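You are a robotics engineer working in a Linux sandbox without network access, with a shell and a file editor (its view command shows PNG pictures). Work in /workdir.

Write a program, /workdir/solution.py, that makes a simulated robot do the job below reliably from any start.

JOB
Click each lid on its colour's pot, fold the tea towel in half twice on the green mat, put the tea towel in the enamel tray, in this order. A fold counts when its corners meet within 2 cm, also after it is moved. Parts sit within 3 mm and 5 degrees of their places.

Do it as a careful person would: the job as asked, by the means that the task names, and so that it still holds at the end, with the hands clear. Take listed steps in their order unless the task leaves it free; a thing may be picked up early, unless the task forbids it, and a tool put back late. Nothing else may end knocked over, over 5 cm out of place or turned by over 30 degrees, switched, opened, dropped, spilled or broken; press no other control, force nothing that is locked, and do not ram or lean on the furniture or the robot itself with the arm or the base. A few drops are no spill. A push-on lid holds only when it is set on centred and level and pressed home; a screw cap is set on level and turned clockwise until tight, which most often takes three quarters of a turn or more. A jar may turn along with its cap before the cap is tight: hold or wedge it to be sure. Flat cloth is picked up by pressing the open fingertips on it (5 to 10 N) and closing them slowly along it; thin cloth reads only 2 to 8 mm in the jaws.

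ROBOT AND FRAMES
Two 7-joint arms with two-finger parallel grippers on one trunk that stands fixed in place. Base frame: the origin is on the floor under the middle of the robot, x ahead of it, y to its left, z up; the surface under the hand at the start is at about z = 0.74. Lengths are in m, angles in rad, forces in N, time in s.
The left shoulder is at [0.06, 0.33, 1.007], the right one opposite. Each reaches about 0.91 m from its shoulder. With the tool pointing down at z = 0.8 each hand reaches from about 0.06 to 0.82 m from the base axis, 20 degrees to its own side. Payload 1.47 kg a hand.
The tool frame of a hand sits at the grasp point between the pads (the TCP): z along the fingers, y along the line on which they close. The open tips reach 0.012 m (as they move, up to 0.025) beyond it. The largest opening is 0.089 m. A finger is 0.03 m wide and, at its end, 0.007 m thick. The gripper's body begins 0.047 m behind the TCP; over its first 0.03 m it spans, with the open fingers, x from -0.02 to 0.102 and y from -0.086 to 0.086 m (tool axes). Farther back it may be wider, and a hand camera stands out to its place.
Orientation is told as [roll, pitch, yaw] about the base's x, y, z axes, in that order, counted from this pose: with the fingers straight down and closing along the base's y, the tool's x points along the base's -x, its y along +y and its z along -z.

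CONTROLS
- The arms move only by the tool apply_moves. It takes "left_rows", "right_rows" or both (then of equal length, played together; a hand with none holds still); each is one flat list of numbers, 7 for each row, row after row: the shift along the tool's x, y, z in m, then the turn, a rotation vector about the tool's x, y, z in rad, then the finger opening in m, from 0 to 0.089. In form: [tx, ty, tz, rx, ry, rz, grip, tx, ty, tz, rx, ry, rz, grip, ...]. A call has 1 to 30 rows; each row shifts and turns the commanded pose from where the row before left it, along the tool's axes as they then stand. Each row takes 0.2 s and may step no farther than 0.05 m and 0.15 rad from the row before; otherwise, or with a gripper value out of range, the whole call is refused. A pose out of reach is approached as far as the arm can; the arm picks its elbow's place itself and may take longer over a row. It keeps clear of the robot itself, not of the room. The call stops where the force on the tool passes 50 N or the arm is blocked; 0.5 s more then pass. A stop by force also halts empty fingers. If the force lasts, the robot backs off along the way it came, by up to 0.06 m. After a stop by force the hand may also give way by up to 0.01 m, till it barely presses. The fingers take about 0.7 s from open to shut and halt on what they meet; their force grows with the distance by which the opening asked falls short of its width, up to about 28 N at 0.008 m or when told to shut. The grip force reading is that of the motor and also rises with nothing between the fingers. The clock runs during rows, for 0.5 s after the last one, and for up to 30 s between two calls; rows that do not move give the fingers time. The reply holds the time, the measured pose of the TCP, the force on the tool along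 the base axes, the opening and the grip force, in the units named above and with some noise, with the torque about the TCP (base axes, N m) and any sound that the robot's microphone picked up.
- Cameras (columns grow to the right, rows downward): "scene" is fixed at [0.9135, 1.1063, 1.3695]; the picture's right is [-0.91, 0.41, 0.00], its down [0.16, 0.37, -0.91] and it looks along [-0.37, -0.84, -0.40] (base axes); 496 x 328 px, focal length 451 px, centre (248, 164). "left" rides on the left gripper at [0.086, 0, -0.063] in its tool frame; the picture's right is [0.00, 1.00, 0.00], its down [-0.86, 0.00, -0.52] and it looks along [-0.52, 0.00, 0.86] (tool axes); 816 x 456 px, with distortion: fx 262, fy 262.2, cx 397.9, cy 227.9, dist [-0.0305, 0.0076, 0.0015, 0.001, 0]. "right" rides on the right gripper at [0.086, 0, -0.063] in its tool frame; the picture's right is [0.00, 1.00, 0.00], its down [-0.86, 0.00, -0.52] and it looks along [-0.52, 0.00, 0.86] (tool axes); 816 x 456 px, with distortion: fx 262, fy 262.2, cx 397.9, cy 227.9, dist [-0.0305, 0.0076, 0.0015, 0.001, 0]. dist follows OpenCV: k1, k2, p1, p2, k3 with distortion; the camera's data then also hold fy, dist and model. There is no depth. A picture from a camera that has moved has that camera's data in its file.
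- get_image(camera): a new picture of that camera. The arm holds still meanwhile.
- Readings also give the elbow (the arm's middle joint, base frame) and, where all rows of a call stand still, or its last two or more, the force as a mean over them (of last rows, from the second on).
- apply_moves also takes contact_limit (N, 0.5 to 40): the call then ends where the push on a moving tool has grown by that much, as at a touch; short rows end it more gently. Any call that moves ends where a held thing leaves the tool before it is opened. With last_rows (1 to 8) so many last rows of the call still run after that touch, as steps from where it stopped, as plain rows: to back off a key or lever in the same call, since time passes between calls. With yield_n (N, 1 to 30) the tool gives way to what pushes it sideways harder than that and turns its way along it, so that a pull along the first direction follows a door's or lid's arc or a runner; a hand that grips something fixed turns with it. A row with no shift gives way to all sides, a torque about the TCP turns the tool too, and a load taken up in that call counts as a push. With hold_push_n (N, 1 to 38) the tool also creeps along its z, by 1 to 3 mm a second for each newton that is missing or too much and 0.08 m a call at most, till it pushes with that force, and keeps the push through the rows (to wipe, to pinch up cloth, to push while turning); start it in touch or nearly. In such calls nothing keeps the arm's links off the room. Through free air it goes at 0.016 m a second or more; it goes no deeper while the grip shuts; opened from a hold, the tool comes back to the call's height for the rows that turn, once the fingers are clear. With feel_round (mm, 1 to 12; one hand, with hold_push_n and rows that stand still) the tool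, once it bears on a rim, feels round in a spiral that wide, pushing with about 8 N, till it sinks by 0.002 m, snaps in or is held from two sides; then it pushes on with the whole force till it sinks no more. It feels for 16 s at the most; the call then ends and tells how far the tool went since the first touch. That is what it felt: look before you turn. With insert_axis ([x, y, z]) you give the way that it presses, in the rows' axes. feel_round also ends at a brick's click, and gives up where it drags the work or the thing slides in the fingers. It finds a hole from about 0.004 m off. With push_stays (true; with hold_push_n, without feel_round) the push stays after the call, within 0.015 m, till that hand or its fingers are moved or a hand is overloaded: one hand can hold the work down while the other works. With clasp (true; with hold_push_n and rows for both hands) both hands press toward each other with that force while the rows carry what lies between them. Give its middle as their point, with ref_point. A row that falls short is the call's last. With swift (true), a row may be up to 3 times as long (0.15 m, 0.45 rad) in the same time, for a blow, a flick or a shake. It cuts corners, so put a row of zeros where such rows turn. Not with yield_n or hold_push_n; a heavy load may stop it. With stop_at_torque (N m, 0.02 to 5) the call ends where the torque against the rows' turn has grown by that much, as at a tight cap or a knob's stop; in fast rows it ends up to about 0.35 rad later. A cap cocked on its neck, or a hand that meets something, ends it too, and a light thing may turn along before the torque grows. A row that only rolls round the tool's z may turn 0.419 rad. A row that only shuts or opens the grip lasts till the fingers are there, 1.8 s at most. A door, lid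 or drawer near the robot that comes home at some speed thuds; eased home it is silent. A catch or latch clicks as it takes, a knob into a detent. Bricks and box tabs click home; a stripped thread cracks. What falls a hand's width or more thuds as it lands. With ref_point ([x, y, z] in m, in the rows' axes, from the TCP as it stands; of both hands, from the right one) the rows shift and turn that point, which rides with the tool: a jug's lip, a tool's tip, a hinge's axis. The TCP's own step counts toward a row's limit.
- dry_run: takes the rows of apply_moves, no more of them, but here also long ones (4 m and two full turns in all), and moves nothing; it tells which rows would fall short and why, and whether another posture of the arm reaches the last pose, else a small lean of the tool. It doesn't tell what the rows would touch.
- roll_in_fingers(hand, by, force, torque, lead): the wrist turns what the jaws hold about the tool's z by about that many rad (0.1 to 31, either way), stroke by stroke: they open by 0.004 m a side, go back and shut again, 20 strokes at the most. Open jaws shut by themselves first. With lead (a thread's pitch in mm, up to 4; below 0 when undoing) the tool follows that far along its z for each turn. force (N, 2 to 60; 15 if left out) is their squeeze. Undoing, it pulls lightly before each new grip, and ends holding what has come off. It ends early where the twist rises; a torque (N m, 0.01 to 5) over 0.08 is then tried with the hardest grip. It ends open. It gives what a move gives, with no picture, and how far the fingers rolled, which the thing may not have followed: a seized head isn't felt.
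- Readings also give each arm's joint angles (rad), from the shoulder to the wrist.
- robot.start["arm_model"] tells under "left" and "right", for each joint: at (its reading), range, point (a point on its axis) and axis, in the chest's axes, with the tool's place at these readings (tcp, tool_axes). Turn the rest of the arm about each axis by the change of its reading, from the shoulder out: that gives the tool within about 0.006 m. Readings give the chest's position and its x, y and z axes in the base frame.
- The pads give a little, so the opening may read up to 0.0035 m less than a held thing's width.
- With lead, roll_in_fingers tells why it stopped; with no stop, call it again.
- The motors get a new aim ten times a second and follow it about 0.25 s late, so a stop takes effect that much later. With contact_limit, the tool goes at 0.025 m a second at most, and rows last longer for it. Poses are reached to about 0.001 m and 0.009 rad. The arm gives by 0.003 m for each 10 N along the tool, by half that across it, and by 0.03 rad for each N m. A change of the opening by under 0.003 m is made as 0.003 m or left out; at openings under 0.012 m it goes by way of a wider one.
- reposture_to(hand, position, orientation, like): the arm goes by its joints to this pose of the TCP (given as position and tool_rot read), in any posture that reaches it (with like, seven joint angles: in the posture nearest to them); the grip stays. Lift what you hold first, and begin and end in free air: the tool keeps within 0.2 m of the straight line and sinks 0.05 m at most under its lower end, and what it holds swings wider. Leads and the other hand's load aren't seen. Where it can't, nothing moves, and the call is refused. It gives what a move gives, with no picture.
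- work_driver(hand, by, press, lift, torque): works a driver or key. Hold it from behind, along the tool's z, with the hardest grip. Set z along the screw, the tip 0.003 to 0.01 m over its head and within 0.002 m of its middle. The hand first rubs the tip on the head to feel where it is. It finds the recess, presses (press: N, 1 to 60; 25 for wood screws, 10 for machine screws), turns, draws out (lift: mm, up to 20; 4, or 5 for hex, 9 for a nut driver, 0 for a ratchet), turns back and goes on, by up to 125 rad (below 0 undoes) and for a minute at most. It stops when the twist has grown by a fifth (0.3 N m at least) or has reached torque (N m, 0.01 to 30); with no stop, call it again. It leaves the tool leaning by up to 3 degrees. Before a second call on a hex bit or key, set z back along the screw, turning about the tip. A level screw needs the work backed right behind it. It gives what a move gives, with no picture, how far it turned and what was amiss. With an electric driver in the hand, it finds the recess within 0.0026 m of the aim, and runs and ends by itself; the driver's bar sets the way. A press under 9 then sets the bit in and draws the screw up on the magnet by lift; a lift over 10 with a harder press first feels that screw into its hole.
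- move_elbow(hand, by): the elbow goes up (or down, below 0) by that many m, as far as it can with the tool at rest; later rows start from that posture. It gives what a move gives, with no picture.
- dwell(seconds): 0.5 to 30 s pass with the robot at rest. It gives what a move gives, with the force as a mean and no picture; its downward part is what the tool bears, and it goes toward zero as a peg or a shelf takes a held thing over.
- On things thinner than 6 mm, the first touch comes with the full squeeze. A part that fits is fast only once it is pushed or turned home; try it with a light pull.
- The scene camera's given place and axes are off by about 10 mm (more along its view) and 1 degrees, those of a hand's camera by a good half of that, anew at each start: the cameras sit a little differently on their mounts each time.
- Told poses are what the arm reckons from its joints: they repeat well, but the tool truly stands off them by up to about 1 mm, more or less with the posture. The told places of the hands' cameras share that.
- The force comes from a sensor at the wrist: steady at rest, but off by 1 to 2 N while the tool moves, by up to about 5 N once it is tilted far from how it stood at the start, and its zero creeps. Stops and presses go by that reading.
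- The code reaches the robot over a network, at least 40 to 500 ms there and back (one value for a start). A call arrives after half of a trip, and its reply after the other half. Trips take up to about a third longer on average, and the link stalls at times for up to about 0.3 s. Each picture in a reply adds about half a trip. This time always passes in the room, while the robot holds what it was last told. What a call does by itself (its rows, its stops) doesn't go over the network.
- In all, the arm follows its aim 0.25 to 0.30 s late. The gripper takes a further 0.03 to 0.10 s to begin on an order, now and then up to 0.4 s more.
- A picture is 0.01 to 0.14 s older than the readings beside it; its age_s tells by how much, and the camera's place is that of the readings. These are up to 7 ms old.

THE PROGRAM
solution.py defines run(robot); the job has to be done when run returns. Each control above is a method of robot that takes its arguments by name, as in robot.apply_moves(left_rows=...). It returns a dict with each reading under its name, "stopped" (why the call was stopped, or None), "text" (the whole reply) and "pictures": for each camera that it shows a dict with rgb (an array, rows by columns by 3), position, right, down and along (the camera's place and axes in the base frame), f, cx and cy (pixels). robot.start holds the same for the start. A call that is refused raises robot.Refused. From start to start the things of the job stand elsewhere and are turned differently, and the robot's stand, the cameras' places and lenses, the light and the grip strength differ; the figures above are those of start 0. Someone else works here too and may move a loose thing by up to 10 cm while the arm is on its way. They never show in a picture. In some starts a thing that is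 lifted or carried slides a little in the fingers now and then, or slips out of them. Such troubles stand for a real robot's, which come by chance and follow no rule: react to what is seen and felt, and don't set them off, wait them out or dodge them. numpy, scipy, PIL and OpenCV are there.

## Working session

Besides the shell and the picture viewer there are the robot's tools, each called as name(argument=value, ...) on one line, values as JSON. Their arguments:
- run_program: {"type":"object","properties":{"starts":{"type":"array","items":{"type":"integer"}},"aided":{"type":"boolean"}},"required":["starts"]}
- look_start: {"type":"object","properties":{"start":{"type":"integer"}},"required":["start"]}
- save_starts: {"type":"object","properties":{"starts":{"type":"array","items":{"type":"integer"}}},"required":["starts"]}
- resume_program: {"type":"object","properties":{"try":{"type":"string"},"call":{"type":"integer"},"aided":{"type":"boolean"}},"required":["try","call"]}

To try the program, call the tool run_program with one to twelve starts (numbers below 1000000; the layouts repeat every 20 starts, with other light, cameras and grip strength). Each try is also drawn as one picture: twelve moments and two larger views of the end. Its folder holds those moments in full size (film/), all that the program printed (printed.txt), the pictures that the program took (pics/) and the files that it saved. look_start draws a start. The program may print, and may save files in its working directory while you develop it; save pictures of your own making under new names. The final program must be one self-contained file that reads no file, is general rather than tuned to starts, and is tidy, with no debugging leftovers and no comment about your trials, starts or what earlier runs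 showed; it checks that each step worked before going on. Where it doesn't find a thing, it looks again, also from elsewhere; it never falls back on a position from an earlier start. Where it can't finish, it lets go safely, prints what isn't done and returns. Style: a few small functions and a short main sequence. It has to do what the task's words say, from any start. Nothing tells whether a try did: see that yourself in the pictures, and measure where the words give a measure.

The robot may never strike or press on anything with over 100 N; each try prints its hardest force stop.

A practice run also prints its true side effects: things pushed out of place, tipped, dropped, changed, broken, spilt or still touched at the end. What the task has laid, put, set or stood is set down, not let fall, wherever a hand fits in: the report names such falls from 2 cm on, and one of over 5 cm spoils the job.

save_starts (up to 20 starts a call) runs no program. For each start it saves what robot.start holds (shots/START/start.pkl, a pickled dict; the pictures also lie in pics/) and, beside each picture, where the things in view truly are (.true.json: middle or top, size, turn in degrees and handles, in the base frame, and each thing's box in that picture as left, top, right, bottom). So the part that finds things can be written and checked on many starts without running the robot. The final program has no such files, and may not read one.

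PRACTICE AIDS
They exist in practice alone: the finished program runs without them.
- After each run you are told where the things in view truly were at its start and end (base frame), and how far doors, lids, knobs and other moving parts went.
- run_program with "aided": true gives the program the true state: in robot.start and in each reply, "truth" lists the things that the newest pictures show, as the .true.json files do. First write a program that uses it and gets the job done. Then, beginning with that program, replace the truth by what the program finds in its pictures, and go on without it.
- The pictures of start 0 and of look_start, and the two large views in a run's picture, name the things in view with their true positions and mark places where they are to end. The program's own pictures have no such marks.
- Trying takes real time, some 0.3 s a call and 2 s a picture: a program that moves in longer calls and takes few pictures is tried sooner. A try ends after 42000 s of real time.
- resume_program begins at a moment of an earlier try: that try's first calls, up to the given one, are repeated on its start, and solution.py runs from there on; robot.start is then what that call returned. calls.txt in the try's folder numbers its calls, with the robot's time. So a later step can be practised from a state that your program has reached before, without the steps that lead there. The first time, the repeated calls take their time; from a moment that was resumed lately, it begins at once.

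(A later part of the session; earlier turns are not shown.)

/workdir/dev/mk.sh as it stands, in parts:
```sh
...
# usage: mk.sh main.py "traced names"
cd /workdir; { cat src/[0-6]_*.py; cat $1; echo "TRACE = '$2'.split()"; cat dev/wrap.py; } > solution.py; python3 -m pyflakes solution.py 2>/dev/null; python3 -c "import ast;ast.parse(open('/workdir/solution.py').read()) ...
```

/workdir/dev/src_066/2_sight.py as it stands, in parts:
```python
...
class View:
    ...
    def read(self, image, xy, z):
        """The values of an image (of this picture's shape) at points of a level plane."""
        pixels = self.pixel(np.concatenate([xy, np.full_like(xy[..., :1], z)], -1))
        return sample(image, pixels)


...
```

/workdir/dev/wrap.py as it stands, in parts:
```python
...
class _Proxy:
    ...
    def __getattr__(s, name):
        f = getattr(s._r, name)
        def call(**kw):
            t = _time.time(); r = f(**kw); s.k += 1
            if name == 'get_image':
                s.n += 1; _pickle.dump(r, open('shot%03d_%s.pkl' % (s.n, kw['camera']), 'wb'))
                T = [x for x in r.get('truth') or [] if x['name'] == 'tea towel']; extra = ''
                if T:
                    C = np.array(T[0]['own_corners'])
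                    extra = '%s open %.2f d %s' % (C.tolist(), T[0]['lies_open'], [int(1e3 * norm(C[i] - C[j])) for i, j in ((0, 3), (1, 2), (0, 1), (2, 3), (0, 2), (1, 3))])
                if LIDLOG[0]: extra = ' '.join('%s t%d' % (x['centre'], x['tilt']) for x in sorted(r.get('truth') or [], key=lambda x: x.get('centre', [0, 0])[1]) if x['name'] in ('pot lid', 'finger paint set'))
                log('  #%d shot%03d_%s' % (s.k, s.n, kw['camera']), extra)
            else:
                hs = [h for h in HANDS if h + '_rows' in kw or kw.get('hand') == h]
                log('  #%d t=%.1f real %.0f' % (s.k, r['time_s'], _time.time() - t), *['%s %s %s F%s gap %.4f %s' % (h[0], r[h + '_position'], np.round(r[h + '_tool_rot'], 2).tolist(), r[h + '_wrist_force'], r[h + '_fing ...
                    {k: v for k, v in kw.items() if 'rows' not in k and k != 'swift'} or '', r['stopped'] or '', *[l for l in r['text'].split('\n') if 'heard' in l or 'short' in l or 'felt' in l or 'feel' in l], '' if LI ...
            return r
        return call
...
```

```bash
cd /workdir; cat src/6_towel.py; cat dev/m_a.py
```

```text
# ---------------------------------------------------------------- handling the towel

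def work_spot(rig):
    """Where the middle of the towel's near edge is laid: on the mat and in reach of both hands."""
    return max(rig.mat[0] - MAT_HALF[0] + 0.02, 0.37), np.clip(-0.2, rig.mat[1] + 0.02, rig.mat[1] + 0.07)


def look_at_mat(rig):
    """Lifts both hands clear; gives the towel's outline and the view."""
    aims = {'left': at('left', rig.mat + [-0.1, 0.5], 1.02, PI),
            'right': camera_over([max(rig.mat[0] - 0.05, 0.46), rig.mat[1]], 0.5, -PI)}
    rig.go({hand: [rig.nudged(hand, z=max(0, 0.9 - rig.pose(hand)[2])), aims[hand]] for hand in HANDS},
           grip=OPEN, swift=True)
    view = rig.view('right')
    return towel_outline(view, rig.mat, MAT_HALF + 0.1, TABLE + 0.003, rig.mat), view


def squeeze(rig, hands, opening, force):
    """Presses the open fingertips on the cloth and closes them slowly."""
    gaps = [opening, *np.arange(opening, 0.0135, -0.005), 0, 0, 0, 0]
    rig.grip.update(dict.fromkeys(hands, 0))
    rows = [[0.0002 * (-1) ** k, 0, 0, 0, 0, 0, gap] for k, gap in enumerate(gaps)]
    rig.play(dict.fromkeys(hands, rows), hold_push_n=force)


def widen(rig, outward, opening, force=6):
    """Presses the fingertips on the cloth and parts them: one stays, one strokes it {hand: outward}."""
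    rows = {}
    for hand, way in outward.items():
        pose = rig.pose(hand)
        gaps = np.r_[[rig.grip[hand]] * 3, np.linspace(max(rig.grip[hand] + 0.005, 0.014), opening, 10), opening]
        path = np.c_[np.outer(gaps / 2, way), -0.0115 * (gaps / 0.085) ** 3] @ tool_axes(pose[3], pose[4:])
        path[1::2, 0] += 0.0002
        rows[hand] = np.c_[np.diff(path, axis=0), np.zeros((len(gaps) - 1, 3)), gaps[1:]]
    rig.grip.update(dict.fromkeys(outward, opening))
    rig.play(rows, hold_push_n=force)
    rig.go({hand: [rig.pose(hand) + [0, 0, 0.04, 0, 0, 0]] for hand in outward})


def come_down(rig, poses, opening):
    rig.go({hand: [at(hand, pose, pose[2] + 0.06, pose[3])] for hand, pose in poses.items()}, grip=opening, swift=True)
    rig.go({hand: [pose] for hand, pose in poses.items()}, step=0.03)


def pinch(rig, spots, opening=0.045, force=7):
    """Pinches up the cloth at {hand: (xy, yaw)}; tells whether every hand got some."""
    come_down(rig, {hand: touching(hand, xy, TABLE + 0.03, yaw) for hand, (xy, yaw) in spots.items()}, opening)
    squeeze(rig, spots, opening, force)
    return rig.holds(*spots)


def smooth(rig, corners):
    """Pulls the creases out of corners {hand: (tip, inward, _)}, then strokes their tips flat."""
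    outward = {hand: -inward for hand, (_, inward, _) in corners.items()}
    for inset, opening, tilt in ((0.028, 0.045, 0), (0.04, 0.014, 0.035)):
        poses = {}
        for hand, (tip, inward, _) in corners.items():
            yaw = yaw_closing_along(hand, heading(inward), tip)
            poses[hand] = touching(hand, tip + inset * inward, TABLE + 0.029, yaw, -0.035 * inward)
            poses[hand][4:] -= tilt * inward
        come_down(rig, poses, opening)
        widen(rig, outward, 0.085)


def pinch_tips(rig, found, turn):
    """Pinches {hand: tip}, a little deeper after a miss; the wrists keep room for a later turn."""
    for inset in (0.024, 0.033):
        pinch(rig, {hand: (pinch_point(tip, inset), yaw_closing_along(hand, heading(tip.inward), tip.place, turn))
                    for hand, tip in found.items() if not rig.holds(hand)})
        if rig.holds(*found):
            return True
    return False


def let_go(rig, hands, onward=(0, 0)):
    rig.fingers(hands, [0.015, 0.028])
    rig.go({hand: [rig.nudged(hand, *onward, 0.03)] for hand in hands}, step=0.015)


def put_down(rig):
    """Lowers whatever cloth is still held on to the mat and opens the hands."""
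    for hand in HANDS:
        pose = rig.pose(hand)
        if rig.holds(hand) and pose[2] > TABLE + 0.06:
            spot = [work_spot(rig)[0] + 0.1, rig.mat[1] + 0.12 * SIDE[hand]]
            rig.go({hand: [at(hand, spot, pose[2], pose[3]), at(hand, spot, TABLE + 0.045, pose[3])]})
    shut = [hand for hand in HANDS if rig.grip[hand] == 0]
    if shut:
        let_go(rig, shut)


def drag_out(rig, tip):
    """Lifts the towel by one tip, so that it falls open, and trails it along the mat."""
    turn = (PI / 2 - heading(tip.inward) + PI / 2) % PI - PI / 2
    if pinch_tips(rig, {'right': tip}, turn):
        x, y, yaw = work_spot(rig)[0] + 0.1, rig.mat[1], rig.pose('right')[3]
        lift = [rig.nudged('right', z=0.02), at('right', (tip.place + rig.mat) / 2, 1.05, yaw),
                at('right', (x + 0.04, y + 0.23), 1.31, yaw + turn)]
        path = ((x + 0.04, y + 0.23), 1.27), ((x, y - 0.24), 0.8), ((x, y - 0.27), 0.775)
        if rig.go({'right': lift}):
            rig.go({'right': [at('right', spot, z, yaw + turn) for spot, z in path]})
    put_down(rig)


def lay_out(rig, depth, slack, way):
    """Lifts what both hands hold, draws it taut and lays it on the mat, moving along x that way (1 or -1)."""
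    left, right = rig.pose('left'), rig.pose('right')
    span, turn = norm(left[:2] - right[:2]) - 0.012, PI / 2 - heading(left - right)
    yaw = {'left': left[3] + turn, 'right': right[3] + turn}

    def poses(*path):
        return {hand: [at(hand, (x, middle + SIDE[hand] * span / 2), z, yaw[hand]) for x, z in path]
                for hand in HANDS}

    (near, middle), closer = work_spot(rig), 0.006 * unit(left - right)[:2]
    ways = poses((near + 0.05, TABLE + depth + 0.09))
    for hand in HANDS:
        ways[hand][:0] = [rig.nudged(hand, *(-SIDE[hand] * closer), height) for height in (0.015, 0.08)]
    if not rig.go(ways) or not rig.holds(*HANDS):
        return False
    rig.go({'right': [rig.nudged('right', y=-0.09)]}, step=0.005, contact_limit=2)
    span = rig.pose('left')[1] - rig.pose('right')[1] - slack
    if span > 0.43 and depth > SHORT / 2:
        depth -= 0.04
    farthest = 0.06 + np.sqrt(0.85 ** 2 - (middle - 0.13) ** 2)
    start, end = (near - 0.11, near + depth) if way > 0 else (min(near + depth + 0.135, farthest), near + 0.025)
    top = TABLE + depth + 0.035
    path = (start, top + 0.04), (start + 0.01 * way, top), (end - 0.04 * way, TABLE + 0.055), (end, TABLE + 0.034)
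    if not rig.holds(*HANDS) or not rig.go(poses(*path)) or not rig.holds(*HANDS):
        return False
    if way > 0:
        let_go(rig, HANDS, (0.025, 0))
    else:
        widen(rig, {hand: across(towards(yaw[hand])) * np.sign(np.sin(yaw[hand])) for hand in HANDS}, 0.055)
    rig.free_edge = -way
    return True


def free_edge(rig, sheet):
    return sheet.near if rig.free_edge < 0 else sheet.far


def lies_flat(rig, outline):
    sheet = as_sheet(outline)
    return (abs(sheet.length - LONG) < 0.015 and sheet.along[1] > 0.9 and sheet.widths.min() > SHORT - 0.035
            and fit_line(free_edge(rig, sheet))[2] < 0.005)


def smoothed(rig, outline):
    """Smooths the corners of the spread towel; gives its outline once they all lie square, else None."""
    due = sheet_corners(outline)
    for _ in range(3):
        for edge in (-1, 1):
            corners = {hand: due[hand, edge] for hand in HANDS if (hand, edge) in due}
            if corners:
                smooth(rig, corners)
        outline, _ = look_at_mat(rig)
        if not len(outline) or not lies_flat(rig, outline):
            return None
        due = {key: corner for key, corner in sheet_corners(outline).items() if corner[2] > 0.009}
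        if not due:
            return outline
    return None


def spread(rig, tangled):
    """Spreads the towel on the mat and gives its outline; a tangled one is first shaken out."""
    pair, turn_over = None, False
    for _ in range(12):
        outline, view = look_at_mat(rig)
        if not len(outline):
            continue
        if lies_flat(rig, outline) and not turn_over:
            outline, turn_over = smoothed(rig, outline), True
            if outline is not None:
                return outline
            continue
        found = tips(outline, view)
        pair = None if tangled or pair and area(outline) < 0.05 else best_pair(outline, found)
        if pair:
            neat = area(outline) > 0.095 and lies_beyond(outline, pair) and not turn_over
            if pinch_tips(rig, pair, PI / 2 - heading(pair['left'].place - pair['right'].place)):
                lay_out(rig, SHORT - 0.03, 0.01, -1 if neat else 1)
            put_down(rig)
        else:
            drag_out(rig, max(found, key=lambda tip: tip.clean + 2 * norm(tip.place - outline.mean(0))
                              - 20 * max(norm(from_shoulder('right', pinch_point(tip))) - 0.71, 0)))
        tangled = turn_over = False
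    raise Unfinished('the towel could not be spread out')


def fold_first(rig, outline):
    """Lifts the towel by the ends of its long middle line and lays it down doubled."""
    sheet = as_sheet(outline)
    middle = free_edge(rig, sheet) + rig.free_edge * across(sheet.along) * SHORT / 2
    turn = PI / 2 - heading(sheet.along)
    spots = {}
    for hand, end in zip(HANDS, (middle[-3:], middle[:3])):
        outward = SIDE[hand] * sheet.along
        xy = exit_point(outline, end.mean(0), outward) - 0.022 * outward
        spots[hand] = xy, yaw_closing_along(hand, heading(across(outward)), xy, turn)
    done = pinch(rig, spots) and lay_out(rig, SHORT / 2 - 0.01, 0.005, 1)
    put_down(rig)
    return done


def middle_line(outline):
    """Both ends (right, left) of the line that runs along the middle of a folded towel."""
    sheet = as_sheet(outline)
    middle, along, _ = fit_line((sheet.near + sheet.far) / 2)
    return exit_point(outline, middle, -along), exit_point(outline, middle, along)


def astride(centre, along, height, apart=0.049):
    """Poses of both hands on a line across the towel, the left one nearer; they lean to keep apart."""
    tilt, poses = np.clip(1.6 * (centre[0] - 0.5), 0, 0.16), {}
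    for hand in HANDS:
        outward, lean = SIDE[hand] * across(along), 0.25 + SIDE[hand] * tilt
        yaw = heading(along) - PI + SIDE[hand] * PI / 2
        poses[hand] = at(hand, centre + apart * outward, TABLE + height + 0.015 * np.sin(lean), yaw, -lean * outward)
    return poses


def go_both(rig, *stops, **options):
    return rig.go({hand: [poses[hand] for poses in stops] for hand in HANDS}, **options)


def gather(rig, hands, opening, grip):
    """Pinches up a ridge of all layers; the fingers ease off the mat before they shut."""
    gaps = np.r_[[opening] * 2, np.linspace(opening, 0.021, 12), 0.021]
    rig.play(dict.fromkeys(hands, [[0.0002 * (-1) ** k, 0, 0, 0, 0, 0, gap] for k, gap in enumerate(gaps)]), hold_push_n=8)
    rig.go({hand: [rig.pose(hand) + [0, 0, 0.0035, 0, 0, 0]] for hand in hands}, grip=0.021)
    rig.fingers(hands, [0.014, grip])
Y = np.array([0, 1.0]); ORDER = [0, 1, 2, 3]
def C4(rig): return np.array([x for x in rig.last['truth'] if x['name'] == 'tea towel'][0]['own_corners'])[ORDER]
def mm(v): return np.round(1e3 * np.asarray(v)).astype(int).tolist()
def worst(rig):
    C = C4(rig); return max(norm(a - b) for a in C for b in C)
def st(rig, tag):
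    C = C4(rig); p = (rig.pose('left') + rig.pose('right')) / 2
    log('L', tag, 'back', mm(p[1] - C[:, 1]), 'side', mm(C[:, 0] - p[0]), 'below', mm(p[2] - C[:, 2]), 'max', mm(worst(rig)), 'at', mm(C[0, :2]), 'gaps', [float(rig.gap(h)) for h in HANDS])
def rel(rig, tag):
    C = C4(rig); m = C.mean(0)
    log('L', tag, 'along', mm((m - C)[:, 1]), 'side', mm((C - m)[:, 0]), 'z', mm(C[:, 2] - 0.74), 'max', mm(worst(rig)), 'at', mm(m[:2]), 'gap', rig.gap('left'))
def park(rig, hand): rig.go({hand: [at(hand, (0.35, 0.47 * SIDE[hand]), 1.05, SIDE[hand] * PI)]}, swift=True)
def landings(rig, W, along):
    origin = np.array([max(W[0], 0.49), min(-0.21, rig.mat[1] + 0.07) + (0.02 if W[0] > 0.55 else 0)]); log('L origin', origin)
    P = lambda s, h, lat=0: astride(origin + [lat, s], Y, h)
    def go(*way, step): return go_both(rig, *[P(*w) for w in way], step=step)
    def A(): return C4(rig)[:, 1] - origin[1]
    def skew():
        C = C4(rig); return np.clip(C[:2, 0].mean() - C[2:, 0].mean(), -0.03, 0.03)
    go_both(rig, astride(W, along, 0.09), astride((W + origin - 0.03 * Y) / 2, along, 0.19)); st(rig, 'lifted')
    paths = {'plant': [(-0.035, 0.25), (-0.03, 0.232), (0, 0.222), (0.018, 0.195)], 'slant': [(-0.02, 0.25), (0.03, 0.205), (0.045, 0.18)]}
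    skews = []
    plan = [('plant', ''), ('slant', ''), ('plant', 'steer'), ('slant', 'steer'), ('plant', 'ff'), ('slant', 'ff'), ('slant', 'knock'), ('plant', 'knock')] + [('slant', 'ff'), ('plant', 'ff')]
    for n, (name, how) in enumerate(plan):
        tag = '%d %s %s' % (n, name, how); path = paths[name]
        if n: go((0.06, 0.17), step=0.045)
        go(path[0], step=0.04); rig.play({h: [[0] * 6 + [rig.grip[h]]] * 4 for h in HANDS}); st(rig, tag + ' hang')
        if not rig.holds(*HANDS): return False
        if n < 2: rig.view('left')
        go(*path[1:], step=0.012); st(rig, tag + ' touch'); rig.view('left')
        if n < 2: rig.view('right')
        b = np.clip(A()[:2].mean(), -0.06, 0.05); lat = np.mean(skews[:4]) if how == 'ff' else 0
        go((max(b + 0.055, path[-1][0] + 0.02), 0.153, lat), (b + 0.127, 0.118, lat), step=0.02); st(rig, tag + ' pre'); rig.view('left')
        s = b + 0.127; s = s + np.clip(A()[:2].mean() + 0.003 - A()[3], 0, 0.03)
        if how == 'steer': lat = skew()
        if how != 'ff': skews.append(skew())
        if how == 'knock':
            go((s + 0.015, 0.118), step=0.012); st(rig, tag + ' over'); rig.view('left'); rig.view('right')
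            b = np.clip(A()[:2].mean(), -0.06, 0.05); s += 0.015 + np.clip(b + 0.003 - A()[3], -0.04, 0.02); lat = skew()
            go((b + 0.06, 0.17, lat / 2), (b + 0.025, 0.2, lat), step=0.025); st(rig, tag + ' up')
            go((b + 0.03, 0.183, lat), (b + 0.055, 0.153, lat), (s, 0.118, lat), step=0.02)
        else:
            go((s, 0.118, lat), step=0.012)
        st(rig, tag + ' MID lat %d' % (1e3 * lat)); rig.view('left')
        if n < 4: rig.view('right')
        go((s + 0.017, 0.07, lat), (s + 0.026, 0.04, lat), step=0.02); st(rig, tag + ' DOWN')
        if n >= 7 and (worst(rig) < 0.013 or n == len(plan) - 1): break
    rig.view('left')
    rig.fingers(HANDS, [0.028]); go((s + 0.026, 0.085, lat), step=0.015); st(rig, 'released')
    go_both(rig, astride(origin + [lat, s], Y, 0.17, 0.12), swift=True); rig.view('left'); rig.view('right')
    return True
def carry_test(rig):
    look_at_mat(rig); park(rig, 'right'); rel(rig, 'packet')
    c = C4(rig).mean(0)[:2]
    look_down(rig, c + [0.06, 0.05], 0.22); look_down(rig, c + [0.03, 0.03], 0.2, PI)
    found = find_tray(look_down(rig, rig.mat + [0.05, 0.49], 0.36)); log('L tray', found, rig.mat + [0.05, 0.49])
    tray = found[0] if found else rig.mat + [0.05, 0.49]
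    target = np.array([tray[0], rig.mat[1] + 0.22]); K = c + [0.078, 0.145]; shift = (target - K) / 2
    spot = c + [0.108, 0.095]; pose = touching('left', spot, TABLE + 0.03, PI, shift)
    come_down(rig, {'left': pose}, 0.085)
    n = int(norm(shift) / 0.008) + 1; step = np.r_[shift / n, 0] @ tool_axes(pose[3], pose[4:])
    rig.play({'left': [[0.0002 * (-1) ** k, 0, 0, 0, 0, 0, 0.085] for k in range(5)]}, hold_push_n=4); rel(rig, 'pressed')
    rig.play({'left': [[*step, 0, 0, 0, 0.085]] * n}, hold_push_n=4); rel(rig, 'SLID %s' % mm(shift))
    rig.go({'left': [rig.pose('left') + [0, 0, 0.06, 0, 0, 0]]}); rel(rig, 'off')
    c = C4(rig).mean(0)[:2]; v = look_down(rig, c + [0.06, 0.05], 0.22)
    outline = towel_outline(v, c + [0.08, 0.1], np.array([0.15, 0.18]), TABLE + 0.004, rig.mat); along = long_axis(outline); log('L along', along)
    K = c + 0.145 * along - 0.078 * across(along); yaw = heading(along) + PI / 2
    lean = max((needed_lean('left', p, 0.84, towards(yaw)) for p in (K, target, tray)), key=norm); edge = 0.015 * lean / max(norm(lean), 0.1); log('L lean', lean)
    H = lambda xy, h, yaw=PI: at('left', xy + edge, TABLE + h + 0.015 * np.sin(norm(lean)), yaw, lean)
    def go(*way, step, **kw): return rig.go({'left': [H(*w) for w in way]}, step=step, **kw)
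    come_down(rig, {'left': H(K, 0.033, yaw)}, 0.064); gather(rig, ['left'], 0.064, 0); rel(rig, 'shut'); rig.view('left')
    go((K, 0.04, yaw), (target, 0.04), step=0.015); rel(rig, 'LOW %s' % mm(target - K)); rig.view('left')
    go((target + 0.01 * Y, 0.06), (target + 0.06 * Y, 0.1), step=0.025); rel(rig, 'lift'); rig.view('left')
    F = 0.013
    go((tray - 0.1 * Y, 0.1), (tray + 0.035 * Y, F + 0.07), step=0.03); rel(rig, 'in'); rig.view('left')
    go((tray + 0.035 * Y, F + 0.058), (tray + 0.01 * Y, F + 0.036), (tray + 0.03 * Y, F + 0.034), step=0.012); rel(rig, 'down')
    widen(rig, {'left': -Y}, 0.064, 3.5); rel(rig, 'OFF')
    look_down(rig, tray - [0.03, 0.06], 0.22); look_down(rig, tray, 0.3, PI)
def run(robot):
    rig = Rig(robot); survey(rig); tangled = False
    for attempt in range(2):
        outline = spread(rig, tangled); tangled = True; s = as_sheet(outline); log('L FLAT', round(s.length, 4), mm(s.widths))
        if not fold_first(rig, outline): continue
        for k in range(3):
            outline, view = look_at_mat(rig); s = as_sheet(outline); log('L STRIP', round(s.length, 4), mm(s.widths))
            if s.widths.max() > 0.185 or abs(s.length - LONG) > 0.03: break
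            right, left = middle_line(outline); along = unit(left - right); W = (left + right) / 2 - 0.0145 * along
            ORDER[:] = range(4); C = C4(rig); i = np.argsort(-C[:, 1]); B, T = i[:2], i[2:]
            ORDER[:] = [*B[np.argsort(-C[B, 2])], *T[np.argsort(C[T, 2])]]; C = C4(rig)
            log('L W', mm(W), 'way', heading(along), 'order', ORDER, 'along', mm((C[:, :2] - W) @ along), 'side', mm((W - C[:, :2]) @ across(along)), 'z', mm(C[:, 2] - 0.74))
            go_both(rig, astride(W, towards(heading(along) - 0.4), 0.18, 0.135), astride(W, along, 0.08), swift=True, grip=0.076)
            rig.view('left'); rig.view('right')
            go_both(rig, astride(W, along, 0.027), step=0.03)
            gather(rig, HANDS, 0.076, 0.006); st(rig, 'shut')
            if all(0.003 < rig.gap(h) < 0.008 for h in HANDS) or k == 2:
                if landings(rig, W, along): carry_test(rig)
                return
            widen(rig, dict.fromkeys(HANDS, np.zeros(2)), 0.08)
            go_both(rig, astride(W, along, 0.16, 0.135), swift=True)
```

```bash
cd /workdir; python3 - <<'E'
s=open('dev/wrap.py').read()
s=s.replace("        f = getattr(s._r, name)\n","        f = getattr(s._r, name)\n        if name == 'dry_run': return f\n")
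open('dev/wrap.py','w').write(s)
E
cat dev/fake.py; cat src/2_sight.py src/4_towel_sight.py
```

```text
"""A kinematic stand-in for the robot, to catch slips in the code before a real run."""
import sys, pickle, glob, numpy as np, os
from scipy.spatial.transform import Rotation as Rot
class Refused(Exception): pass
class Fake:
    Refused = Refused
    def __init__(s, shot):
        s.start = pickle.load(open('/workdir/shots/17/start.pkl', 'rb')); s.shot = pickle.load(open(shot, 'rb')); s.start['truth'] = s.shot['truth']
        s.state = dict(s.start); s.t = 0
    def get_image(s, camera):
        return dict(s.shot, pictures={camera: list(s.shot['pictures'].values())[0]})
    def dry_run(s, **kw): return dict(text='every row is in reach')
    def dwell(s, seconds): return s.apply_moves()
    def apply_moves(s, **kw):
        F = np.diag([-1.0, 1, -1]); st = dict(s.state)
        n = {len(kw[k]) for k in kw if k.endswith('_rows') and k != 'last_rows'}; assert len(n) <= 1
        for h in ('left', 'right'):
            rows = np.reshape(kw.get(h + '_rows', []), (-1, 7)); assert len(rows) <= 30
            p = np.array(st[h + '_position']); R = Rot.from_euler('xyz', st[h + '_tool_rot']).as_matrix() @ F; q = list(st[h + '_joint angles'])
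            for r in rows:
                k = 3 if kw.get('swift') else 1
                assert np.linalg.norm(r[:3]) <= 0.05 * k and np.linalg.norm(r[3:6]) <= 0.15 * k and 0 <= r[6] <= 0.089, r
                side = 1 if h == 'left' else -1; a = np.arctan2(p[1] - 0.33 * side, p[0] - 0.06)
                p = p + R @ r[:3]; R = R @ Rot.from_rotvec(r[3:6]).as_matrix(); q[6] += side * (-r[5] - np.arctan2(p[1] - 0.33 * side, p[0] - 0.06) + a)
                st[h + '_finger_gap'] = max(r[6], float(os.environ.get("GAP", 0.004)))
            if abs(q[6]) > 3.05: print('WRIST', h, q[6])
            s.t += 0.2 * len(rows)
            st[h + '_position'] = p.round(4).tolist(); st[h + '_tool_rot'] = Rot.from_matrix(R @ F).as_euler('xyz').tolist(); st[h + '_joint angles'] = q; st[h + '_mean force'] = [0, 0, 0]
        st.update(stopped=None, text='', time_s=s.t); s.state = st
        return st
os.makedirs('/tmp/fake', exist_ok=True); os.chdir('/tmp/fake')
import runpy
runpy.run_path('/workdir/solution.py')['run'](Fake(sys.argv[1] if len(sys.argv) > 1 else '/workdir/runs/053_start17/shot001_right.pkl'))
print('fake run ended')
# ---------------------------------------------------------------- cameras

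MAT_TINT = np.array([-0.44, -0.17])     # log(red / green), log(blue / green) under white light
CELL = 0.002                            # the grain of plans drawn from pictures


class View:
    """A hand camera's picture and geometry; mount (shift, turn) and cast are the camera's errors."""

    def __init__(self, picture, mount, cast):
        self.rgb = picture['rgb']
        self.lens = np.array([[picture['f'], 0, picture['cx']], [0, picture['fy'], picture['cy']], [0, 0, 1.0]])
        self.dist = np.array(picture['dist'], float)
        self.told_axes = Rot.from_matrix(np.array([picture[k] for k in ('right', 'down', 'along')]).T).as_matrix()
        self.told_place = np.array(picture['position'], float)
        self.correct(mount)
        smooth = cv2.GaussianBlur(self.rgb.astype(np.float32), (0, 0), 0.8)
        self.light = smooth[..., 1]
        self.tint = np.log((smooth[..., ::2] + 4) / (smooth[..., 1:2] + 4)) - cast
        red, blue = np.moveaxis(self.tint + cast, -1, 0)
        self.mat = biggest(closed((red < -0.2) & (blue < 0.15) & (blue - red > 0.12) & (self.light > 25), 1))
        self.mat_tints = (self.tint + cast)[self.mat]

    def correct(self, mount):
        self.place = self.told_place + self.told_axes @ mount[:3]
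        self.axes = self.told_axes @ Rot.from_rotvec(mount[3:]).as_matrix()

    def pixel(self, points):
        local = (np.asarray(points, float) - self.place) @ self.axes
        x, y = np.moveaxis(np.clip(local[..., :2] / np.maximum(local[..., 2:], 1e-6), -2.2, 2.2), -1, 0)
        k1, k2, p1, p2, k3 = self.dist
        r2 = x * x + y * y
        radial = 1 + r2 * (k1 + r2 * (k2 + r2 * k3))
        u = x * radial + 2 * p1 * x * y + p2 * (r2 + 2 * x * x)
        v = y * radial + p1 * (r2 + 2 * y * y) + 2 * p2 * x * y
        return np.stack([u, v], -1) * np.diag(self.lens)[:2] + self.lens[:2, 2]

    def rays(self, pixels):
        flat = cv2.undistortPoints(np.asarray(pixels, float).reshape(-1, 1, 2), self.lens, self.dist)[:, 0]
        return np.c_[flat, np.ones(len(flat))]

    def ground(self, rays, z):
        way = rays @ self.axes.T
        return self.place[:2] + way[:, :2] * (z - self.place[2]) / np.minimum(way[:, 2:], -1e-3)

    def read(self, image, xy, z):
        """The values of an image (of this picture's shape) at points of a level plane."""
        pixels = self.pixel(np.concatenate([xy, np.full_like(xy[..., :1], z)], -1))
        return sample(image, pixels)


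def sample(image, pixels):
    spots = np.asarray(pixels, np.float32).reshape(len(pixels), -1, 2)
    values = cv2.remap(image.astype(np.float32), spots, None, cv2.INTER_LINEAR)
    return values.reshape(pixels.shape[:-1] + image.shape[2:])


def grid(low, high, cell):
    return np.stack(np.meshgrid(*[np.arange(a, b, cell) for a, b in zip(low, high)], indexing='ij'), -1)


def morphed(mask, how, radius):
    ball = cv2.getStructuringElement(cv2.MORPH_ELLIPSE, (2 * radius + 1,) * 2)
    return cv2.morphologyEx(mask.astype(np.uint8), how, ball) > 0


def closed(mask, radius):
    return morphed(mask, cv2.MORPH_CLOSE, radius)


def opened(mask, radius):
    return morphed(mask, cv2.MORPH_OPEN, radius)


def biggest(mask):
    count, labels, stats, _ = cv2.connectedComponentsWithStats(mask.astype(np.uint8), connectivity=4)
    return labels == 1 + np.argmax(stats[1:, 4]) if count > 1 else mask


def border(mask):
    """The (column, row) points round a mask's one patch."""
    found = cv2.findContours(mask.astype(np.uint8), cv2.RETR_EXTERNAL, cv2.CHAIN_APPROX_NONE)[0]
    return max(found, key=len)[:, 0].astype(float) if found else np.zeros((0, 2))


def area(outline):
    return cv2.contourArea(outline.astype(np.float32))


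def long_axis(outline):
    """The direction (leftward) of the longer side of the least rectangle round an outline."""
    _, (a, b), turn = cv2.minAreaRect(outline.astype(np.float32))
    along = towards(np.radians(turn) + (PI / 2 if b > a else 0))
    return along * np.sign(along[1] or 1)


def softened(misfit):
    """Residuals for a least-squares fit that outliers hardly pull."""
    return np.sign(misfit) * np.sqrt(np.log1p(misfit ** 2))


def mat_edge(view):
    """Rays to the points where the mat meets wood."""
    points = border(view.mat)
    if len(points) < 50:
        return np.zeros((0, 3))
    normal = unit(np.roll(points, -4, 0) - np.roll(points, 4, 0))[:, ::-1] * [-1, 1]
    steps = np.arange(-4, 5.01, 0.5)
    colours = sample(view.rgb, points[:, None] + steps[:, None] * normal[:, None])
    redness = colours[..., 0] - colours[..., 1]
    inner, outer = redness[:, :3].mean(1), redness[:, -3:].mean(1)
    share = np.clip((redness - inner[:, None]) / np.maximum(outer - inner, 1)[:, None], 0, 1)
    edge = points + (steps[-1] + 0.25 - 0.5 * share.sum(1))[:, None] * normal
    red, green, blue = (colours[:, -3:].mean(1) + 4).T
    half = np.array(view.mat.shape[::-1]) / 2
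    good = (red > 1.12 * green) & (green > 1.15 * blue) & (outer - inner > 25) & (abs(points - half) < half - 7).all(1)
    return view.rays(edge[good][::2]) if good.any() else np.zeros((0, 3))


def calibrate(rig, views):
    """Fits the mat's place and the cameras' errors to the mat as seen in [(hand, view), ...]."""
    edges = [mat_edge(view) for _, view in views]
    cells = grid((0, -1), (1.3, 0.7), 0.004)
    green = biggest(opened(np.max([view.read(view.mat, cells, TABLE) > 0.5 for _, view in views], 0), 3))
    if green.sum() < 5000:
        raise Unfinished('the green mat is not in sight')
    middle, _, turn = cv2.minAreaRect(cells[green].astype(np.float32))
    x = np.r_[np.zeros(12), middle, (np.radians(turn) + PI / 4) % (PI / 2) - PI / 4, 0, 0]
    spread = np.tile([0.005] * 3 + [0.01] * 3, 2)

    def cost(x, scale):
        misfit = []
        for (hand, view), rays in zip(views, edges):
            k = HANDS.index(hand)
            view.correct(x[6 * k:6 * k + 6])
            points = view.ground(rays, TABLE)
            off = (abs((points - x[12:14]) @ np.c_[towards(x[14]), across(towards(x[14]))]) - MAT_HALF).max(1)
            distance = np.hypot(norm(points - view.place[:2], axis=1), view.place[2] - TABLE)
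            misfit.append(off * 0.4 / distance - x[15 + k])
        return np.r_[0.5 * softened(np.concatenate(misfit) / scale), x[:12] / spread, x[15:] / 0.0003]

    for scale in (0.01, 0.003, 0.001, 0.0005):
        x = least_squares(cost, x, x_scale=0.003, max_nfev=15, args=(scale,)).x
    rig.mount, rig.mat = {'left': x[:6], 'right': x[6:12]}, x[12:14]
    for hand in HANDS:
        rig.cast[hand] = np.median(np.concatenate([view.mat_tints for own, view in views if own == hand]), 0) - MAT_TINT


# ---------------------------------------------------------------- seeing the towel

LONG, SHORT = 0.433, 0.313      # the towel's edges
STRIPES = 0.038                 # how far its pairs of stripes run from the short edges
Tip = namedtuple('Tip', 'index place inward sharp clean long_edge')


def towel_outline(view, middle, half, z, mat):
    """The towel's outline within a box, anticlockwise and evenly spaced; empty if it isn't there."""
    cells = grid(middle - half, middle + half, CELL)
    red, blue = view.tint[..., 0], view.tint[..., 1]
    yellow = opened((blue < -0.22) & (red > -0.12) & (red < -0.41 * blue) & (view.light > 20), 1)
    yellow = view.read(yellow, cells, z) > 0.5
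    not_mat = view.read((red > -0.15) & (view.light > 12), cells, z) > 0.5
    on_mat = (abs(cells - mat) < MAT_HALF - 0.008).all(-1) & (cells[..., 1] < mat[1] + 0.28)
    body = biggest(closed(yellow, 6))
    nearby = morphed(body, cv2.MORPH_DILATE, 20)
    mask = biggest(opened(closed(not_mat & np.where(on_mat, nearby, body) | body & yellow, 1), 1))
    if mask.sum() * CELL ** 2 < 0.005:
        return np.zeros((0, 2))
    points = cells[0, 0] + border(mask)[:, ::-1] * CELL
    points = (points + np.roll(points, 1, 0) + np.roll(points, -1, 0)) / 3
    run = np.cumsum(norm(points - np.roll(points, 1, 0), axis=1))
    points = np.stack([np.interp(np.arange(0, run[-1], CELL), run, p, period=run[-1]) for p in points.T], 1)
    return points if cv2.contourArea(points.astype(np.float32), True) > 0 else points[::-1]


def fit_line(points):
    """Middle, direction (first to last) and scatter of points along a line."""
    middle = points.mean(0)
    _, sizes, axes = np.linalg.svd(points - middle, full_matrices=False)
    return middle, axes[0] * np.sign(axes[0] @ (points[-1] - points[0])), sizes[1] / np.sqrt(len(points))


def striped(view, corner, short_edge, long_edge):
    """0 to 1: how clearly the stripes run beside this edge of a corner."""
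    spots = grid((0.006, -0.03), (0.04, 0.031), CELL) + [0, STRIPES]
    redness = np.median(view.read(view.tint[..., 0], corner + spots @ [short_edge, long_edge], TABLE + 0.004), 0)
    return np.clip((redness[10:21].mean() - max(redness[:7].mean(), redness[-6:].mean())) / 0.08, 0, 1)


def tips(outline, view):
    """The points that jut out; 'clean' rates each as a true corner that lies flat."""
    def opening(span):
        ahead, behind = unit(np.roll(outline, -span, 0) - outline), unit(np.roll(outline, span, 0) - outline)
        return (heading(behind.T) - heading(ahead.T)) % (2 * PI), unit(ahead + behind)

    jut, inward = 0.7 * opening(10)[0] + 0.3 * opening(25)[0], opening(15)[1]
    found = []
    for i in np.flatnonzero((jut < 2.55) & (jut == np.min([np.roll(jut, k) for k in range(-14, 15)], 0))):
        (p, a, scatter_a), (q, b, scatter_b) = [
            fit_line(np.take(outline, i + way * np.arange(4, 22), 0, mode='wrap')) for way in (1, -1)]
        square, long_edge, corner = bell(a @ b, 0.35), a, outline[i]
        if square > 0.1:
            corner = p + a * np.linalg.solve(np.c_[a, -b], q - p)[0]
            square *= bell(max(scatter_a, scatter_b), 0.0025) * bell(norm(corner - outline[i]), 0.015)
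            marks = striped(view, corner, a, b), striped(view, corner, b, a)
            square, long_edge = square * abs(marks[0] - marks[1]), b if marks[0] > marks[1] else a
        found.append(Tip(i, outline[i], inward[i], np.clip(2.55 - jut[i], 0, 1), square, long_edge))
    return found


def lies_beyond(outline, pair):
    """Whether the towel lies on the far side of the line between two tips."""
    return (outline.mean(0) - pair['left'].place) @ across(pair['right'].place - pair['left'].place) > 0


def best_pair(outline, found):
    """The tips for the two hands: the ends of a long edge if possible, else far-flung ones."""
    def rating(pair):
        left, right = pair['left'], pair['right']
        span, way = norm(right.place - left.place), unit(right.place - left.place)
        overreach = sum(max(norm(from_shoulder(hand, pinch_point(pair[hand]))) - 0.71, 0) for hand in HANDS)
        if span < 0.33 or overreach > 0.04 or way[1] > -0.3:
            return 0
        between = np.roll(outline, -left.index, 0)[:(right.index - left.index) % len(outline)]
        straight = bell(np.percentile(abs((between - left.place) @ across(way)), 80), 0.02)
        pointing = left.clean * bell(norm(left.long_edge - way), 0.3) + right.clean * bell(norm(right.long_edge + way), 0.3)
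        edge = (3 if lies_beyond(outline, pair) else 1.5) * pointing + 2 * straight
        return edge * bell(span - 0.42, 0.09) + 0.2 * (left.sharp + right.sharp) + 8 * (min(span, 0.5) - 0.38) - 20 * overreach

    pair = max(({'left': left, 'right': right} for left in found for right in found), key=rating, default=None)
    return pair if pair and rating(pair) > 0.3 else None


def pinch_point(tip, inset=0.024):
    return tip.place + inset * tip.inward


Sheet = namedtuple('Sheet', 'middle along length widths near far')


def as_sheet(outline):
    """The outline taken as a rectangle: 'along' is its long axis (leftward), and 'widths' and 'near'
    give its width and its near edge's points at even steps from the right end to the left."""
    along = long_axis(outline)
    away = -across(along)
    s, t = outline @ along, outline @ away
    ends = np.percentile(s, [4, 96])
    stations = np.linspace(ends[0] + 0.025, ends[1] - 0.025, 21)
    near, far = np.array([[f(t[abs(s - k) < 0.003]) for k in stations] for f in (np.min, np.max)])
    middle = ends.mean() * along + np.median(near + far) / 2 * away
    edges = [np.outer(stations, along) + np.outer(edge, away) for edge in (near, far)]
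    return Sheet(middle, along, ends[1] - ends[0], far - near, *edges)


def exit_point(outline, start, way):
    """Where the line from start along way leaves the outline."""
    close = abs((outline - start) @ across(way)) < 0.012
    reach = (outline[close] - start) @ way
    return start + way * np.median(reach[reach > reach.max() - 0.01])


def sheet_corners(outline):
    """The corners of a spread towel as {(hand, edge): (tip, inward, shortfall)}; edge is -1 near, 1 far.
    The shortfall is how far the tip stays inside the rectangle that the towel's edges mark."""
    sheet = as_sheet(outline)
    x = fit_rectangle(outline, [LONG / 2, SHORT / 2], np.r_[sheet.middle, heading(sheet.along)])
    found = {}
    for hand in HANDS:
        for edge in (-1, 1):
            sideways, forward = SIDE[hand] * towards(x[2]), -edge * across(towards(x[2]))
            outward = unit(sideways + forward)
            beyond = (outline - x[:2] - sideways * LONG / 2 - forward * SHORT / 2) @ outward
            found[hand, edge] = outline[beyond > beyond.max() - 0.002].mean(0), -outward, -beyond.max()
    return found
```

```bash
cd /workdir; cat src/3_round_sight.py src/5_lids.py
```

```text
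# ---------------------------------------------------------------- seeing the lids, the pots and the tray

TINTS = {'wood': (0.21, -0.31), 'mat': MAT_TINT, 'plain': (0, 0),
         'pink': (0.35, 0.2), 'green': (-0.5, -0.47), 'red': (0.8, -0.03)}
COLOURS = 'red', 'green', 'pink', 'white', 'black'
Round = namedtuple('Round', 'radius height z')      # z: the usual height of its middle
LID, POT = Round(0.021, 0.016, 0.757), Round(0.0175, 0.026, 0.776)
PITCH = 0.056                                       # from pot to pot in the rack
TRAY_HALF, TRAY_FLOOR, TRAY_RIM = np.array([0.15, 0.1175]), 0.753, 0.774
RING = towards(np.arange(96) * PI / 48).T


def colour_masks(view):
    """For each of TINTS and COLOURS, the pixels that show it."""
    nearest = np.argmin([norm(view.tint - tint, axis=-1) for tint in TINTS.values()], 0)
    nearest[(view.light < 35) & (norm(view.tint, axis=-1) < 0.3)] = list(TINTS).index('plain')
    masks = {name: nearest == k for k, name in enumerate(TINTS)}
    return dict(masks, white=masks['plain'] & (view.light > 85), black=masks['plain'] & (view.light < 135))


def rims(pose, shape):
    """Points round both rims of a cylinder; its pose is [x, y, z, turn about x, turn about y]."""
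    points = np.c_[np.r_[RING, RING] * shape.radius, np.repeat([0.5, -0.5], len(RING)) * shape.height]
    return Rot.from_rotvec([*pose[3:], 0]).apply(points) + pose[:3]


def outline_reach(view, own, behind, points, span):
    """Directions in the picture, and how far along each the thing near these points reaches."""
    ways, pixels = RING[::2], view.pixel(points)
    edge = pixels[np.argmax(pixels @ ways.T, 0)]
    steps = np.arange(-span - 2.5, span + 2.6, 0.5)
    lines = edge[:, None] + steps[:, None] * ways[:, None]
    colours = sample(view.rgb, lines)
    change = norm(colours[:, 6:-4] - colours[:, 4:-6], axis=2)
    rating = change * sample(own, lines)[:, :-10] * sample(behind, lines)[:, 10:]
    best = rating.argmax(1)[:, None]
    weight = np.maximum(change - np.take_along_axis(change, best, 1) / 2, 0) * (abs(np.arange(change.shape[1]) - best) <= 3)
    reach = (edge * ways).sum(1) + weight @ steps[5:-5] / np.maximum(weight.sum(1), 1e-6)
    return ways[rating.max(1) > 5], reach[rating.max(1) > 5]


def fit_round(view, colour, shape, guess, spread):
    """The pose of a lid or pot near a guess, and the share of its outline that bears it out."""
    masks = colour_masks(view)
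    own, behind = masks[colour], ~masks[colour] & ~masks['black']
    scaled = np.zeros(5)
    for span, scale in ((0.01, 2), (0.005, 1), (0.002, 0.5)):
        span = np.ceil(span * view.lens[0, 0] / norm(view.place - guess[:3]))
        ways, reach = outline_reach(view, own, behind, rims(guess + scaled * spread, shape), span)

        def misfit(x):
            return (view.pixel(rims(guess + x * spread, shape)) @ ways.T).max(0) - reach

        scaled = least_squares(lambda x: np.r_[softened(misfit(x) / scale), x], scaled, max_nfev=20).x
    return guess + scaled * spread, np.sum(abs(misfit(scaled)) < 1) / 48


def spot_scores(plans, shape):
    """For each colour and cell, how well a round thing of this shape explains the plans of all views."""
    radius = norm(grid((-0.036, -0.036), (0.037, 0.037), CELL), axis=-1)
    inside, around = radius < shape.radius - 0.003, abs(radius - shape.radius - 0.01) < 0.004
    kernel = inside / inside.sum() - 1.3 * around / around.sum()
    return {colour: np.min([cv2.filter2D(plan[colour], -1, kernel) for plan in plans], 0) for colour in COLOURS}


def find_set(views, middle):
    """Where the pots and the loose lids are around this point, each as {colour: xy}."""
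    cells = grid(middle - [0.2, 0.36], middle + [0.25, 0.36], CELL)
    masks = [colour_masks(view) for view in views]
    pots, lids = [spot_scores([{colour: view.read(mask[colour], cells, shape.z) for colour in COLOURS}
                               for view, mask in zip(views, masks)], shape) for shape in (POT, LID)]
    any_pot = np.max(list(pots.values()), 0).clip(0)

    def rack(angle):
        slots = np.round(np.outer(np.arange(-2, 3), towards(angle)) * PITCH / CELL).astype(int)
        total = sum(np.roll(any_pot, -slot, (0, 1)) for slot in slots)
        return total.max(), (slots + np.unravel_index(total.argmax(), total.shape)) % total.shape

    score, slots = max(map(rack, np.arange(0, PI, 0.015)), key=lambda found: found[0])
    if score < 2:
        return {}, {}
    slots = tuple(slots.T)
    order = linear_sum_assignment([-pots[colour][slots] for colour in COLOURS])[1]
    loose = norm(cells[:, :, None] - cells[slots], axis=-1).min(-1) > 0.03
    lids = {colour: (score * loose).ravel() for colour, score in lids.items()}
    return (dict(zip(COLOURS, cells[slots][order])),
            {colour: cells.reshape(-1, 2)[score.argmax()] for colour, score in lids.items() if score.max() > 0.35})


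def fit_rectangle(outline, half, guess):
    """[x, y, heading of its first axis] of the rectangle of this half size that an outline follows best."""
    def misfit(x):
        local = (outline - x[:2]) @ np.c_[towards(x[2]), across(towards(x[2]))]
        return softened((abs(local) - half).max(1) / 0.002)

    return least_squares(misfit, guess, x_scale=0.003).x


def find_tray(view):
    """The middle of the tray and the direction of its length (leftward), or None."""
    cells = grid(view.place[:2] - 0.35, view.place[:2] + 0.35, CELL)
    white = opened(closed(view.read(colour_masks(view)['white'], cells, TRAY_RIM) > 0.5, 2), 8)
    for patch in cv2.findContours(white.astype(np.uint8), cv2.RETR_EXTERNAL, cv2.CHAIN_APPROX_NONE)[0]:
        outline = cells[patch[:, 0, 1], patch[:, 0, 0]]
        if abs(area(outline) / (4 * TRAY_HALF.prod()) - 1) < 0.15:
            x = fit_rectangle(outline, TRAY_HALF, np.r_[outline.mean(0), heading(long_axis(outline))])
            return x[:2], towards(x[2])
    return None
# ---------------------------------------------------------------- first look, and the lids

LID_YAW = 1.5 * PI      # the camera then looks along the table, away from the light
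UNDER_TCP = 0.0172      # how far below the TCP the middle of a held lid is
SEATED = 0.789          # the middle of a lid that sits on its pot


def survey(rig):
    """Finds the mat and calibrates both hand cameras on it."""
    views = [(hand, View(rig.robot.start['pictures'][hand], np.zeros(6), 0)) for hand in HANDS]

    def look(left, right):
        rig.go({'left': [left], 'right': [right]}, swift=True)
        views.extend((hand, rig.view(hand)) for hand in HANDS)

    look(at('left', (0.4, 0.33), 1.1, PI, np.array([0.2, 0])), at('right', (0.45, -0.22), 1.15, -PI, np.array([0.35, 0])))
    calibrate(rig, views)
    look(at('left', rig.mat + [-0.18, 0.39], 0.95, PI / 2), camera_over(rig.mat + [-0.1, -0.05], 0.47, -PI / 2))
    look(camera_over(rig.mat + [-0.03, 0.28], 0.45, PI), camera_over(rig.mat + [-0.05, -0.12], 0.45, -PI))
    look(at('left', rig.mat + [-0.18, 0.57], 0.95, 1.5 * PI), camera_over(rig.mat + [-0.1, -0.1], 0.4, -1.5 * PI))
    calibrate(rig, views)


def look_down(rig, xy, height, yaw=LID_YAW, tip=0.45):
    """The left camera's view from that high above a point."""
    clear = rig.nudged('left', z=max(0, 0.85 - rig.pose('left')[2]))
    rig.go({'left': [clear, camera_over(xy, height, yaw, tip)]}, swift=True)
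    return rig.view('left')


def look_for_set(rig, wanted):
    """The pots and the loose lids; looks from elsewhere too while a wanted lid isn't found."""
    for shift in ((-0.15, 0.49), (-0.1, 0.42), (-0.05, 0.58), (0.05, 0.4)):
        middle = rig.mat + shift
        pots, lids = find_set([look_down(rig, middle + [0, y], 0.36) for y in (0.1, -0.05)], middle)
        if pots and all(colour in lids for colour in wanted):
            break
    if not pots:
        raise Unfinished('the pots are not in sight')
    return pots, lids


def look_closely(rig, colour, shape, xy, yaw=LID_YAW):
    """The exact place of a lid or pot, seen from straight above; None if it is no longer there."""
    view = look_down(rig, xy, shape.z + 0.17 - TABLE, yaw, 0.25)
    pose, share = fit_round(view, colour, shape, np.r_[xy, shape.z, 0, 0], np.array([0.02, 0.02, 0.005, 0, 0]))
    return pose[:2] if share > 0.6 else None


def true_up(rig, pots):
    """Corrects the left camera's place by seeing one pot from opposite sides."""
    for colour in ('pink', 'red', 'green'):
        turned, usual = [look_closely(rig, colour, POT, pots[colour], yaw) for yaw in (LID_YAW - PI, LID_YAW)]
        if turned is not None and usual is not None:
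            rig.mount['left'][:3] += rig.view('left').told_axes.T @ np.r_[turned - usual, 0] / 2
            return


def roomy_yaw(xy, lids, pots):
    """The yaw at which the open fingers round this lid keep clear of the other lids and the rack."""
    finger = grid((-0.015, 0.028), (0.016, 0.037), 0.005).reshape(-1, 2)

    def rating(yaw):
        points = xy + np.r_[finger, -finger] @ [towards(yaw), across(towards(yaw))]
        room = [norm(points - place, axis=1).min() - radius
                for places, radius in ((lids, LID.radius), (pots, 0.036)) for place in places]
        return min(*room, 0.007) - 0.001 * abs(yaw - LID_YAW)

    return max(LID_YAW + np.arange(-12, 4) * 0.2, key=rating)


def touch_down(rig, xy, z, force):
    """Lowers the left hand toward z until it meets something; gives the height that it reached."""
    rig.go({'left': [at('left', xy, z, rig.pose('left')[3])]}, step=0.003, contact_limit=force)
    return rig.pose('left')[2]


def holds_lid(rig):
    return rig.grip['left'] < 2 * LID.radius and abs(rig.gap('left') - 0.043) < 0.005


def pick_lid(rig, colour, xy, yaw):
    """Picks up a lid; gives how far it sits from the TCP toward the yaw, or None unless it is held level."""
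    rig.go({'left': [at('left', xy, z, yaw) for z in (0.83, 0.797)]}, grip=0.056)
    if touch_down(rig, xy, TABLE + 0.018, 3) > 0.778:
        return None
    rig.go({'left': [at('left', xy, rig.pose('left')[2] + 0.0025, yaw)]})
    rig.fingers(['left'], [0.048, 0.03])
    offset = (xy - rig.pose('left')[:2]) @ towards(yaw)
    rig.go({'left': [at('left', xy, 0.81, yaw)]}, step=0.02)
    guess = np.r_[rig.pose('left')[:3] - [0, 0, UNDER_TCP], 0, 0]
    pose, share = fit_round(rig.view('left'), colour, LID, guess, np.array([0.004, 0.004, 0.003, 0.3, 0.3]))
    level = share > 0.25 and norm(pose[3:]) < 0.1 and norm((pose - guess)[:3]) < 0.007
    return offset if holds_lid(rig) and level and rig.gap('left') < 0.0434 else None


def carry_lid(rig, xy, yaw, pots):
    """Carries the lid there, no higher than the pots on its way require."""
    start = rig.pose('left')
    path = np.linspace(start, at('left', xy, 0.8, yaw), int(norm(start[:2] - xy) / 0.025) + 2)
    path[:, 2] = [0.828 if min(norm(pose[:2] - pot) for pot in pots) < 0.075 else 0.81 for pose in path]
    return rig.go({'left': list(path)}) and holds_lid(rig)


def release_lid(rig):
    rig.fingers(['left'], [0.056])
    rig.go({'left': [rig.nudged('left', z=0.03)]}, step=0.02)


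def set_lid_down(rig, xy, pots):
    """Sets the lid down flat, to be picked up anew."""
    if carry_lid(rig, xy, LID_YAW, pots):
        touch_down(rig, xy, TABLE + 0.02, 6)
    release_lid(rig)


def seat_lid(rig, xy):
    """Lowers the lid on to its pot, feeling round if it meets the rim; tells whether it sits."""
    rig.go({'left': [at('left', xy, 0.819, rig.pose('left')[3])]})
    if touch_down(rig, xy, SEATED + UNDER_TCP - 0.005, 4) > SEATED + UNDER_TCP + 0.003:
        rig.play({'left': [[0] * 6 + [rig.grip['left']]] * 3}, hold_push_n=10, feel_round=4)
    return abs(rig.pose('left')[2] - SEATED - UNDER_TCP) < 0.0035


def press_lid(rig, xy, snaps):
    """Presses on the lid with the fingertips until it clicks; tells whether it did."""
    for force in (20, 38):
        if rig.snaps == snaps:
            rig.fingers(['left'], [0.02])
            rig.go({'left': [at('left', xy, SEATED + 0.038, rig.pose('left')[3])]})
            rig.play({'left': [[0] * 6 + [0.02]] * 8}, hold_push_n=force)
    return rig.snaps > snaps


def fit_lid(rig, colour, pots, lids, flat_places):
    """One go at clicking a lid on its pot; one that isn't held level is set down flat instead."""
    pot = look_closely(rig, colour, POT, pots[colour])
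    lid = None if pot is None else look_closely(rig, colour, LID, lids[colour])
    if lid is None:
        return False
    others = [place for other, place in lids.items() if other != colour]
    offset = pick_lid(rig, colour, lid, roomy_yaw(lid, others, pots.values()))
    if offset is not None:
        flat_places.append(lid)
        yaw = LID_YAW + heading(long_axis(np.array(list(pots.values())))) - PI / 2
        aim, snaps = pot - offset * towards(yaw), rig.snaps
        if carry_lid(rig, aim, yaw, pots.values()) and (seat_lid(rig, aim) or rig.snaps > snaps):
            release_lid(rig)
            return press_lid(rig, pot, snaps)
    if holds_lid(rig):
        free = [place for place in flat_places if all(norm(place - other) > 0.055 for other in others)]
        set_lid_down(rig, min(free, key=lambda place: norm(place - rig.pose('left')[:2])), pots.values())
    else:
        release_lid(rig)
    return False


def click_lids(rig):
    """Clicks each lid on its pot, the ones near the middle of the rack first."""
    due, flat_places = set(COLOURS), [rig.mat + [-0.17, 0.26], rig.mat + [-0.05, 0.26]]
    pots, lids = look_for_set(rig, due)
    true_up(rig, pots)
    for _ in range(20):
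        middle = np.mean(list(pots.values()), 0)
        colour = min(due & set(lids), key=lambda name: norm(lids[name] - middle), default=None)
        if colour and fit_lid(rig, colour, pots, lids, flat_places):
            due.remove(colour)
            del lids[colour]
        else:
            pots, lids = look_for_set(rig, due)
        if not due:
            return
    raise Unfinished('not clicked on: the ' + ', '.join(sorted(due)) + ' lid')
```

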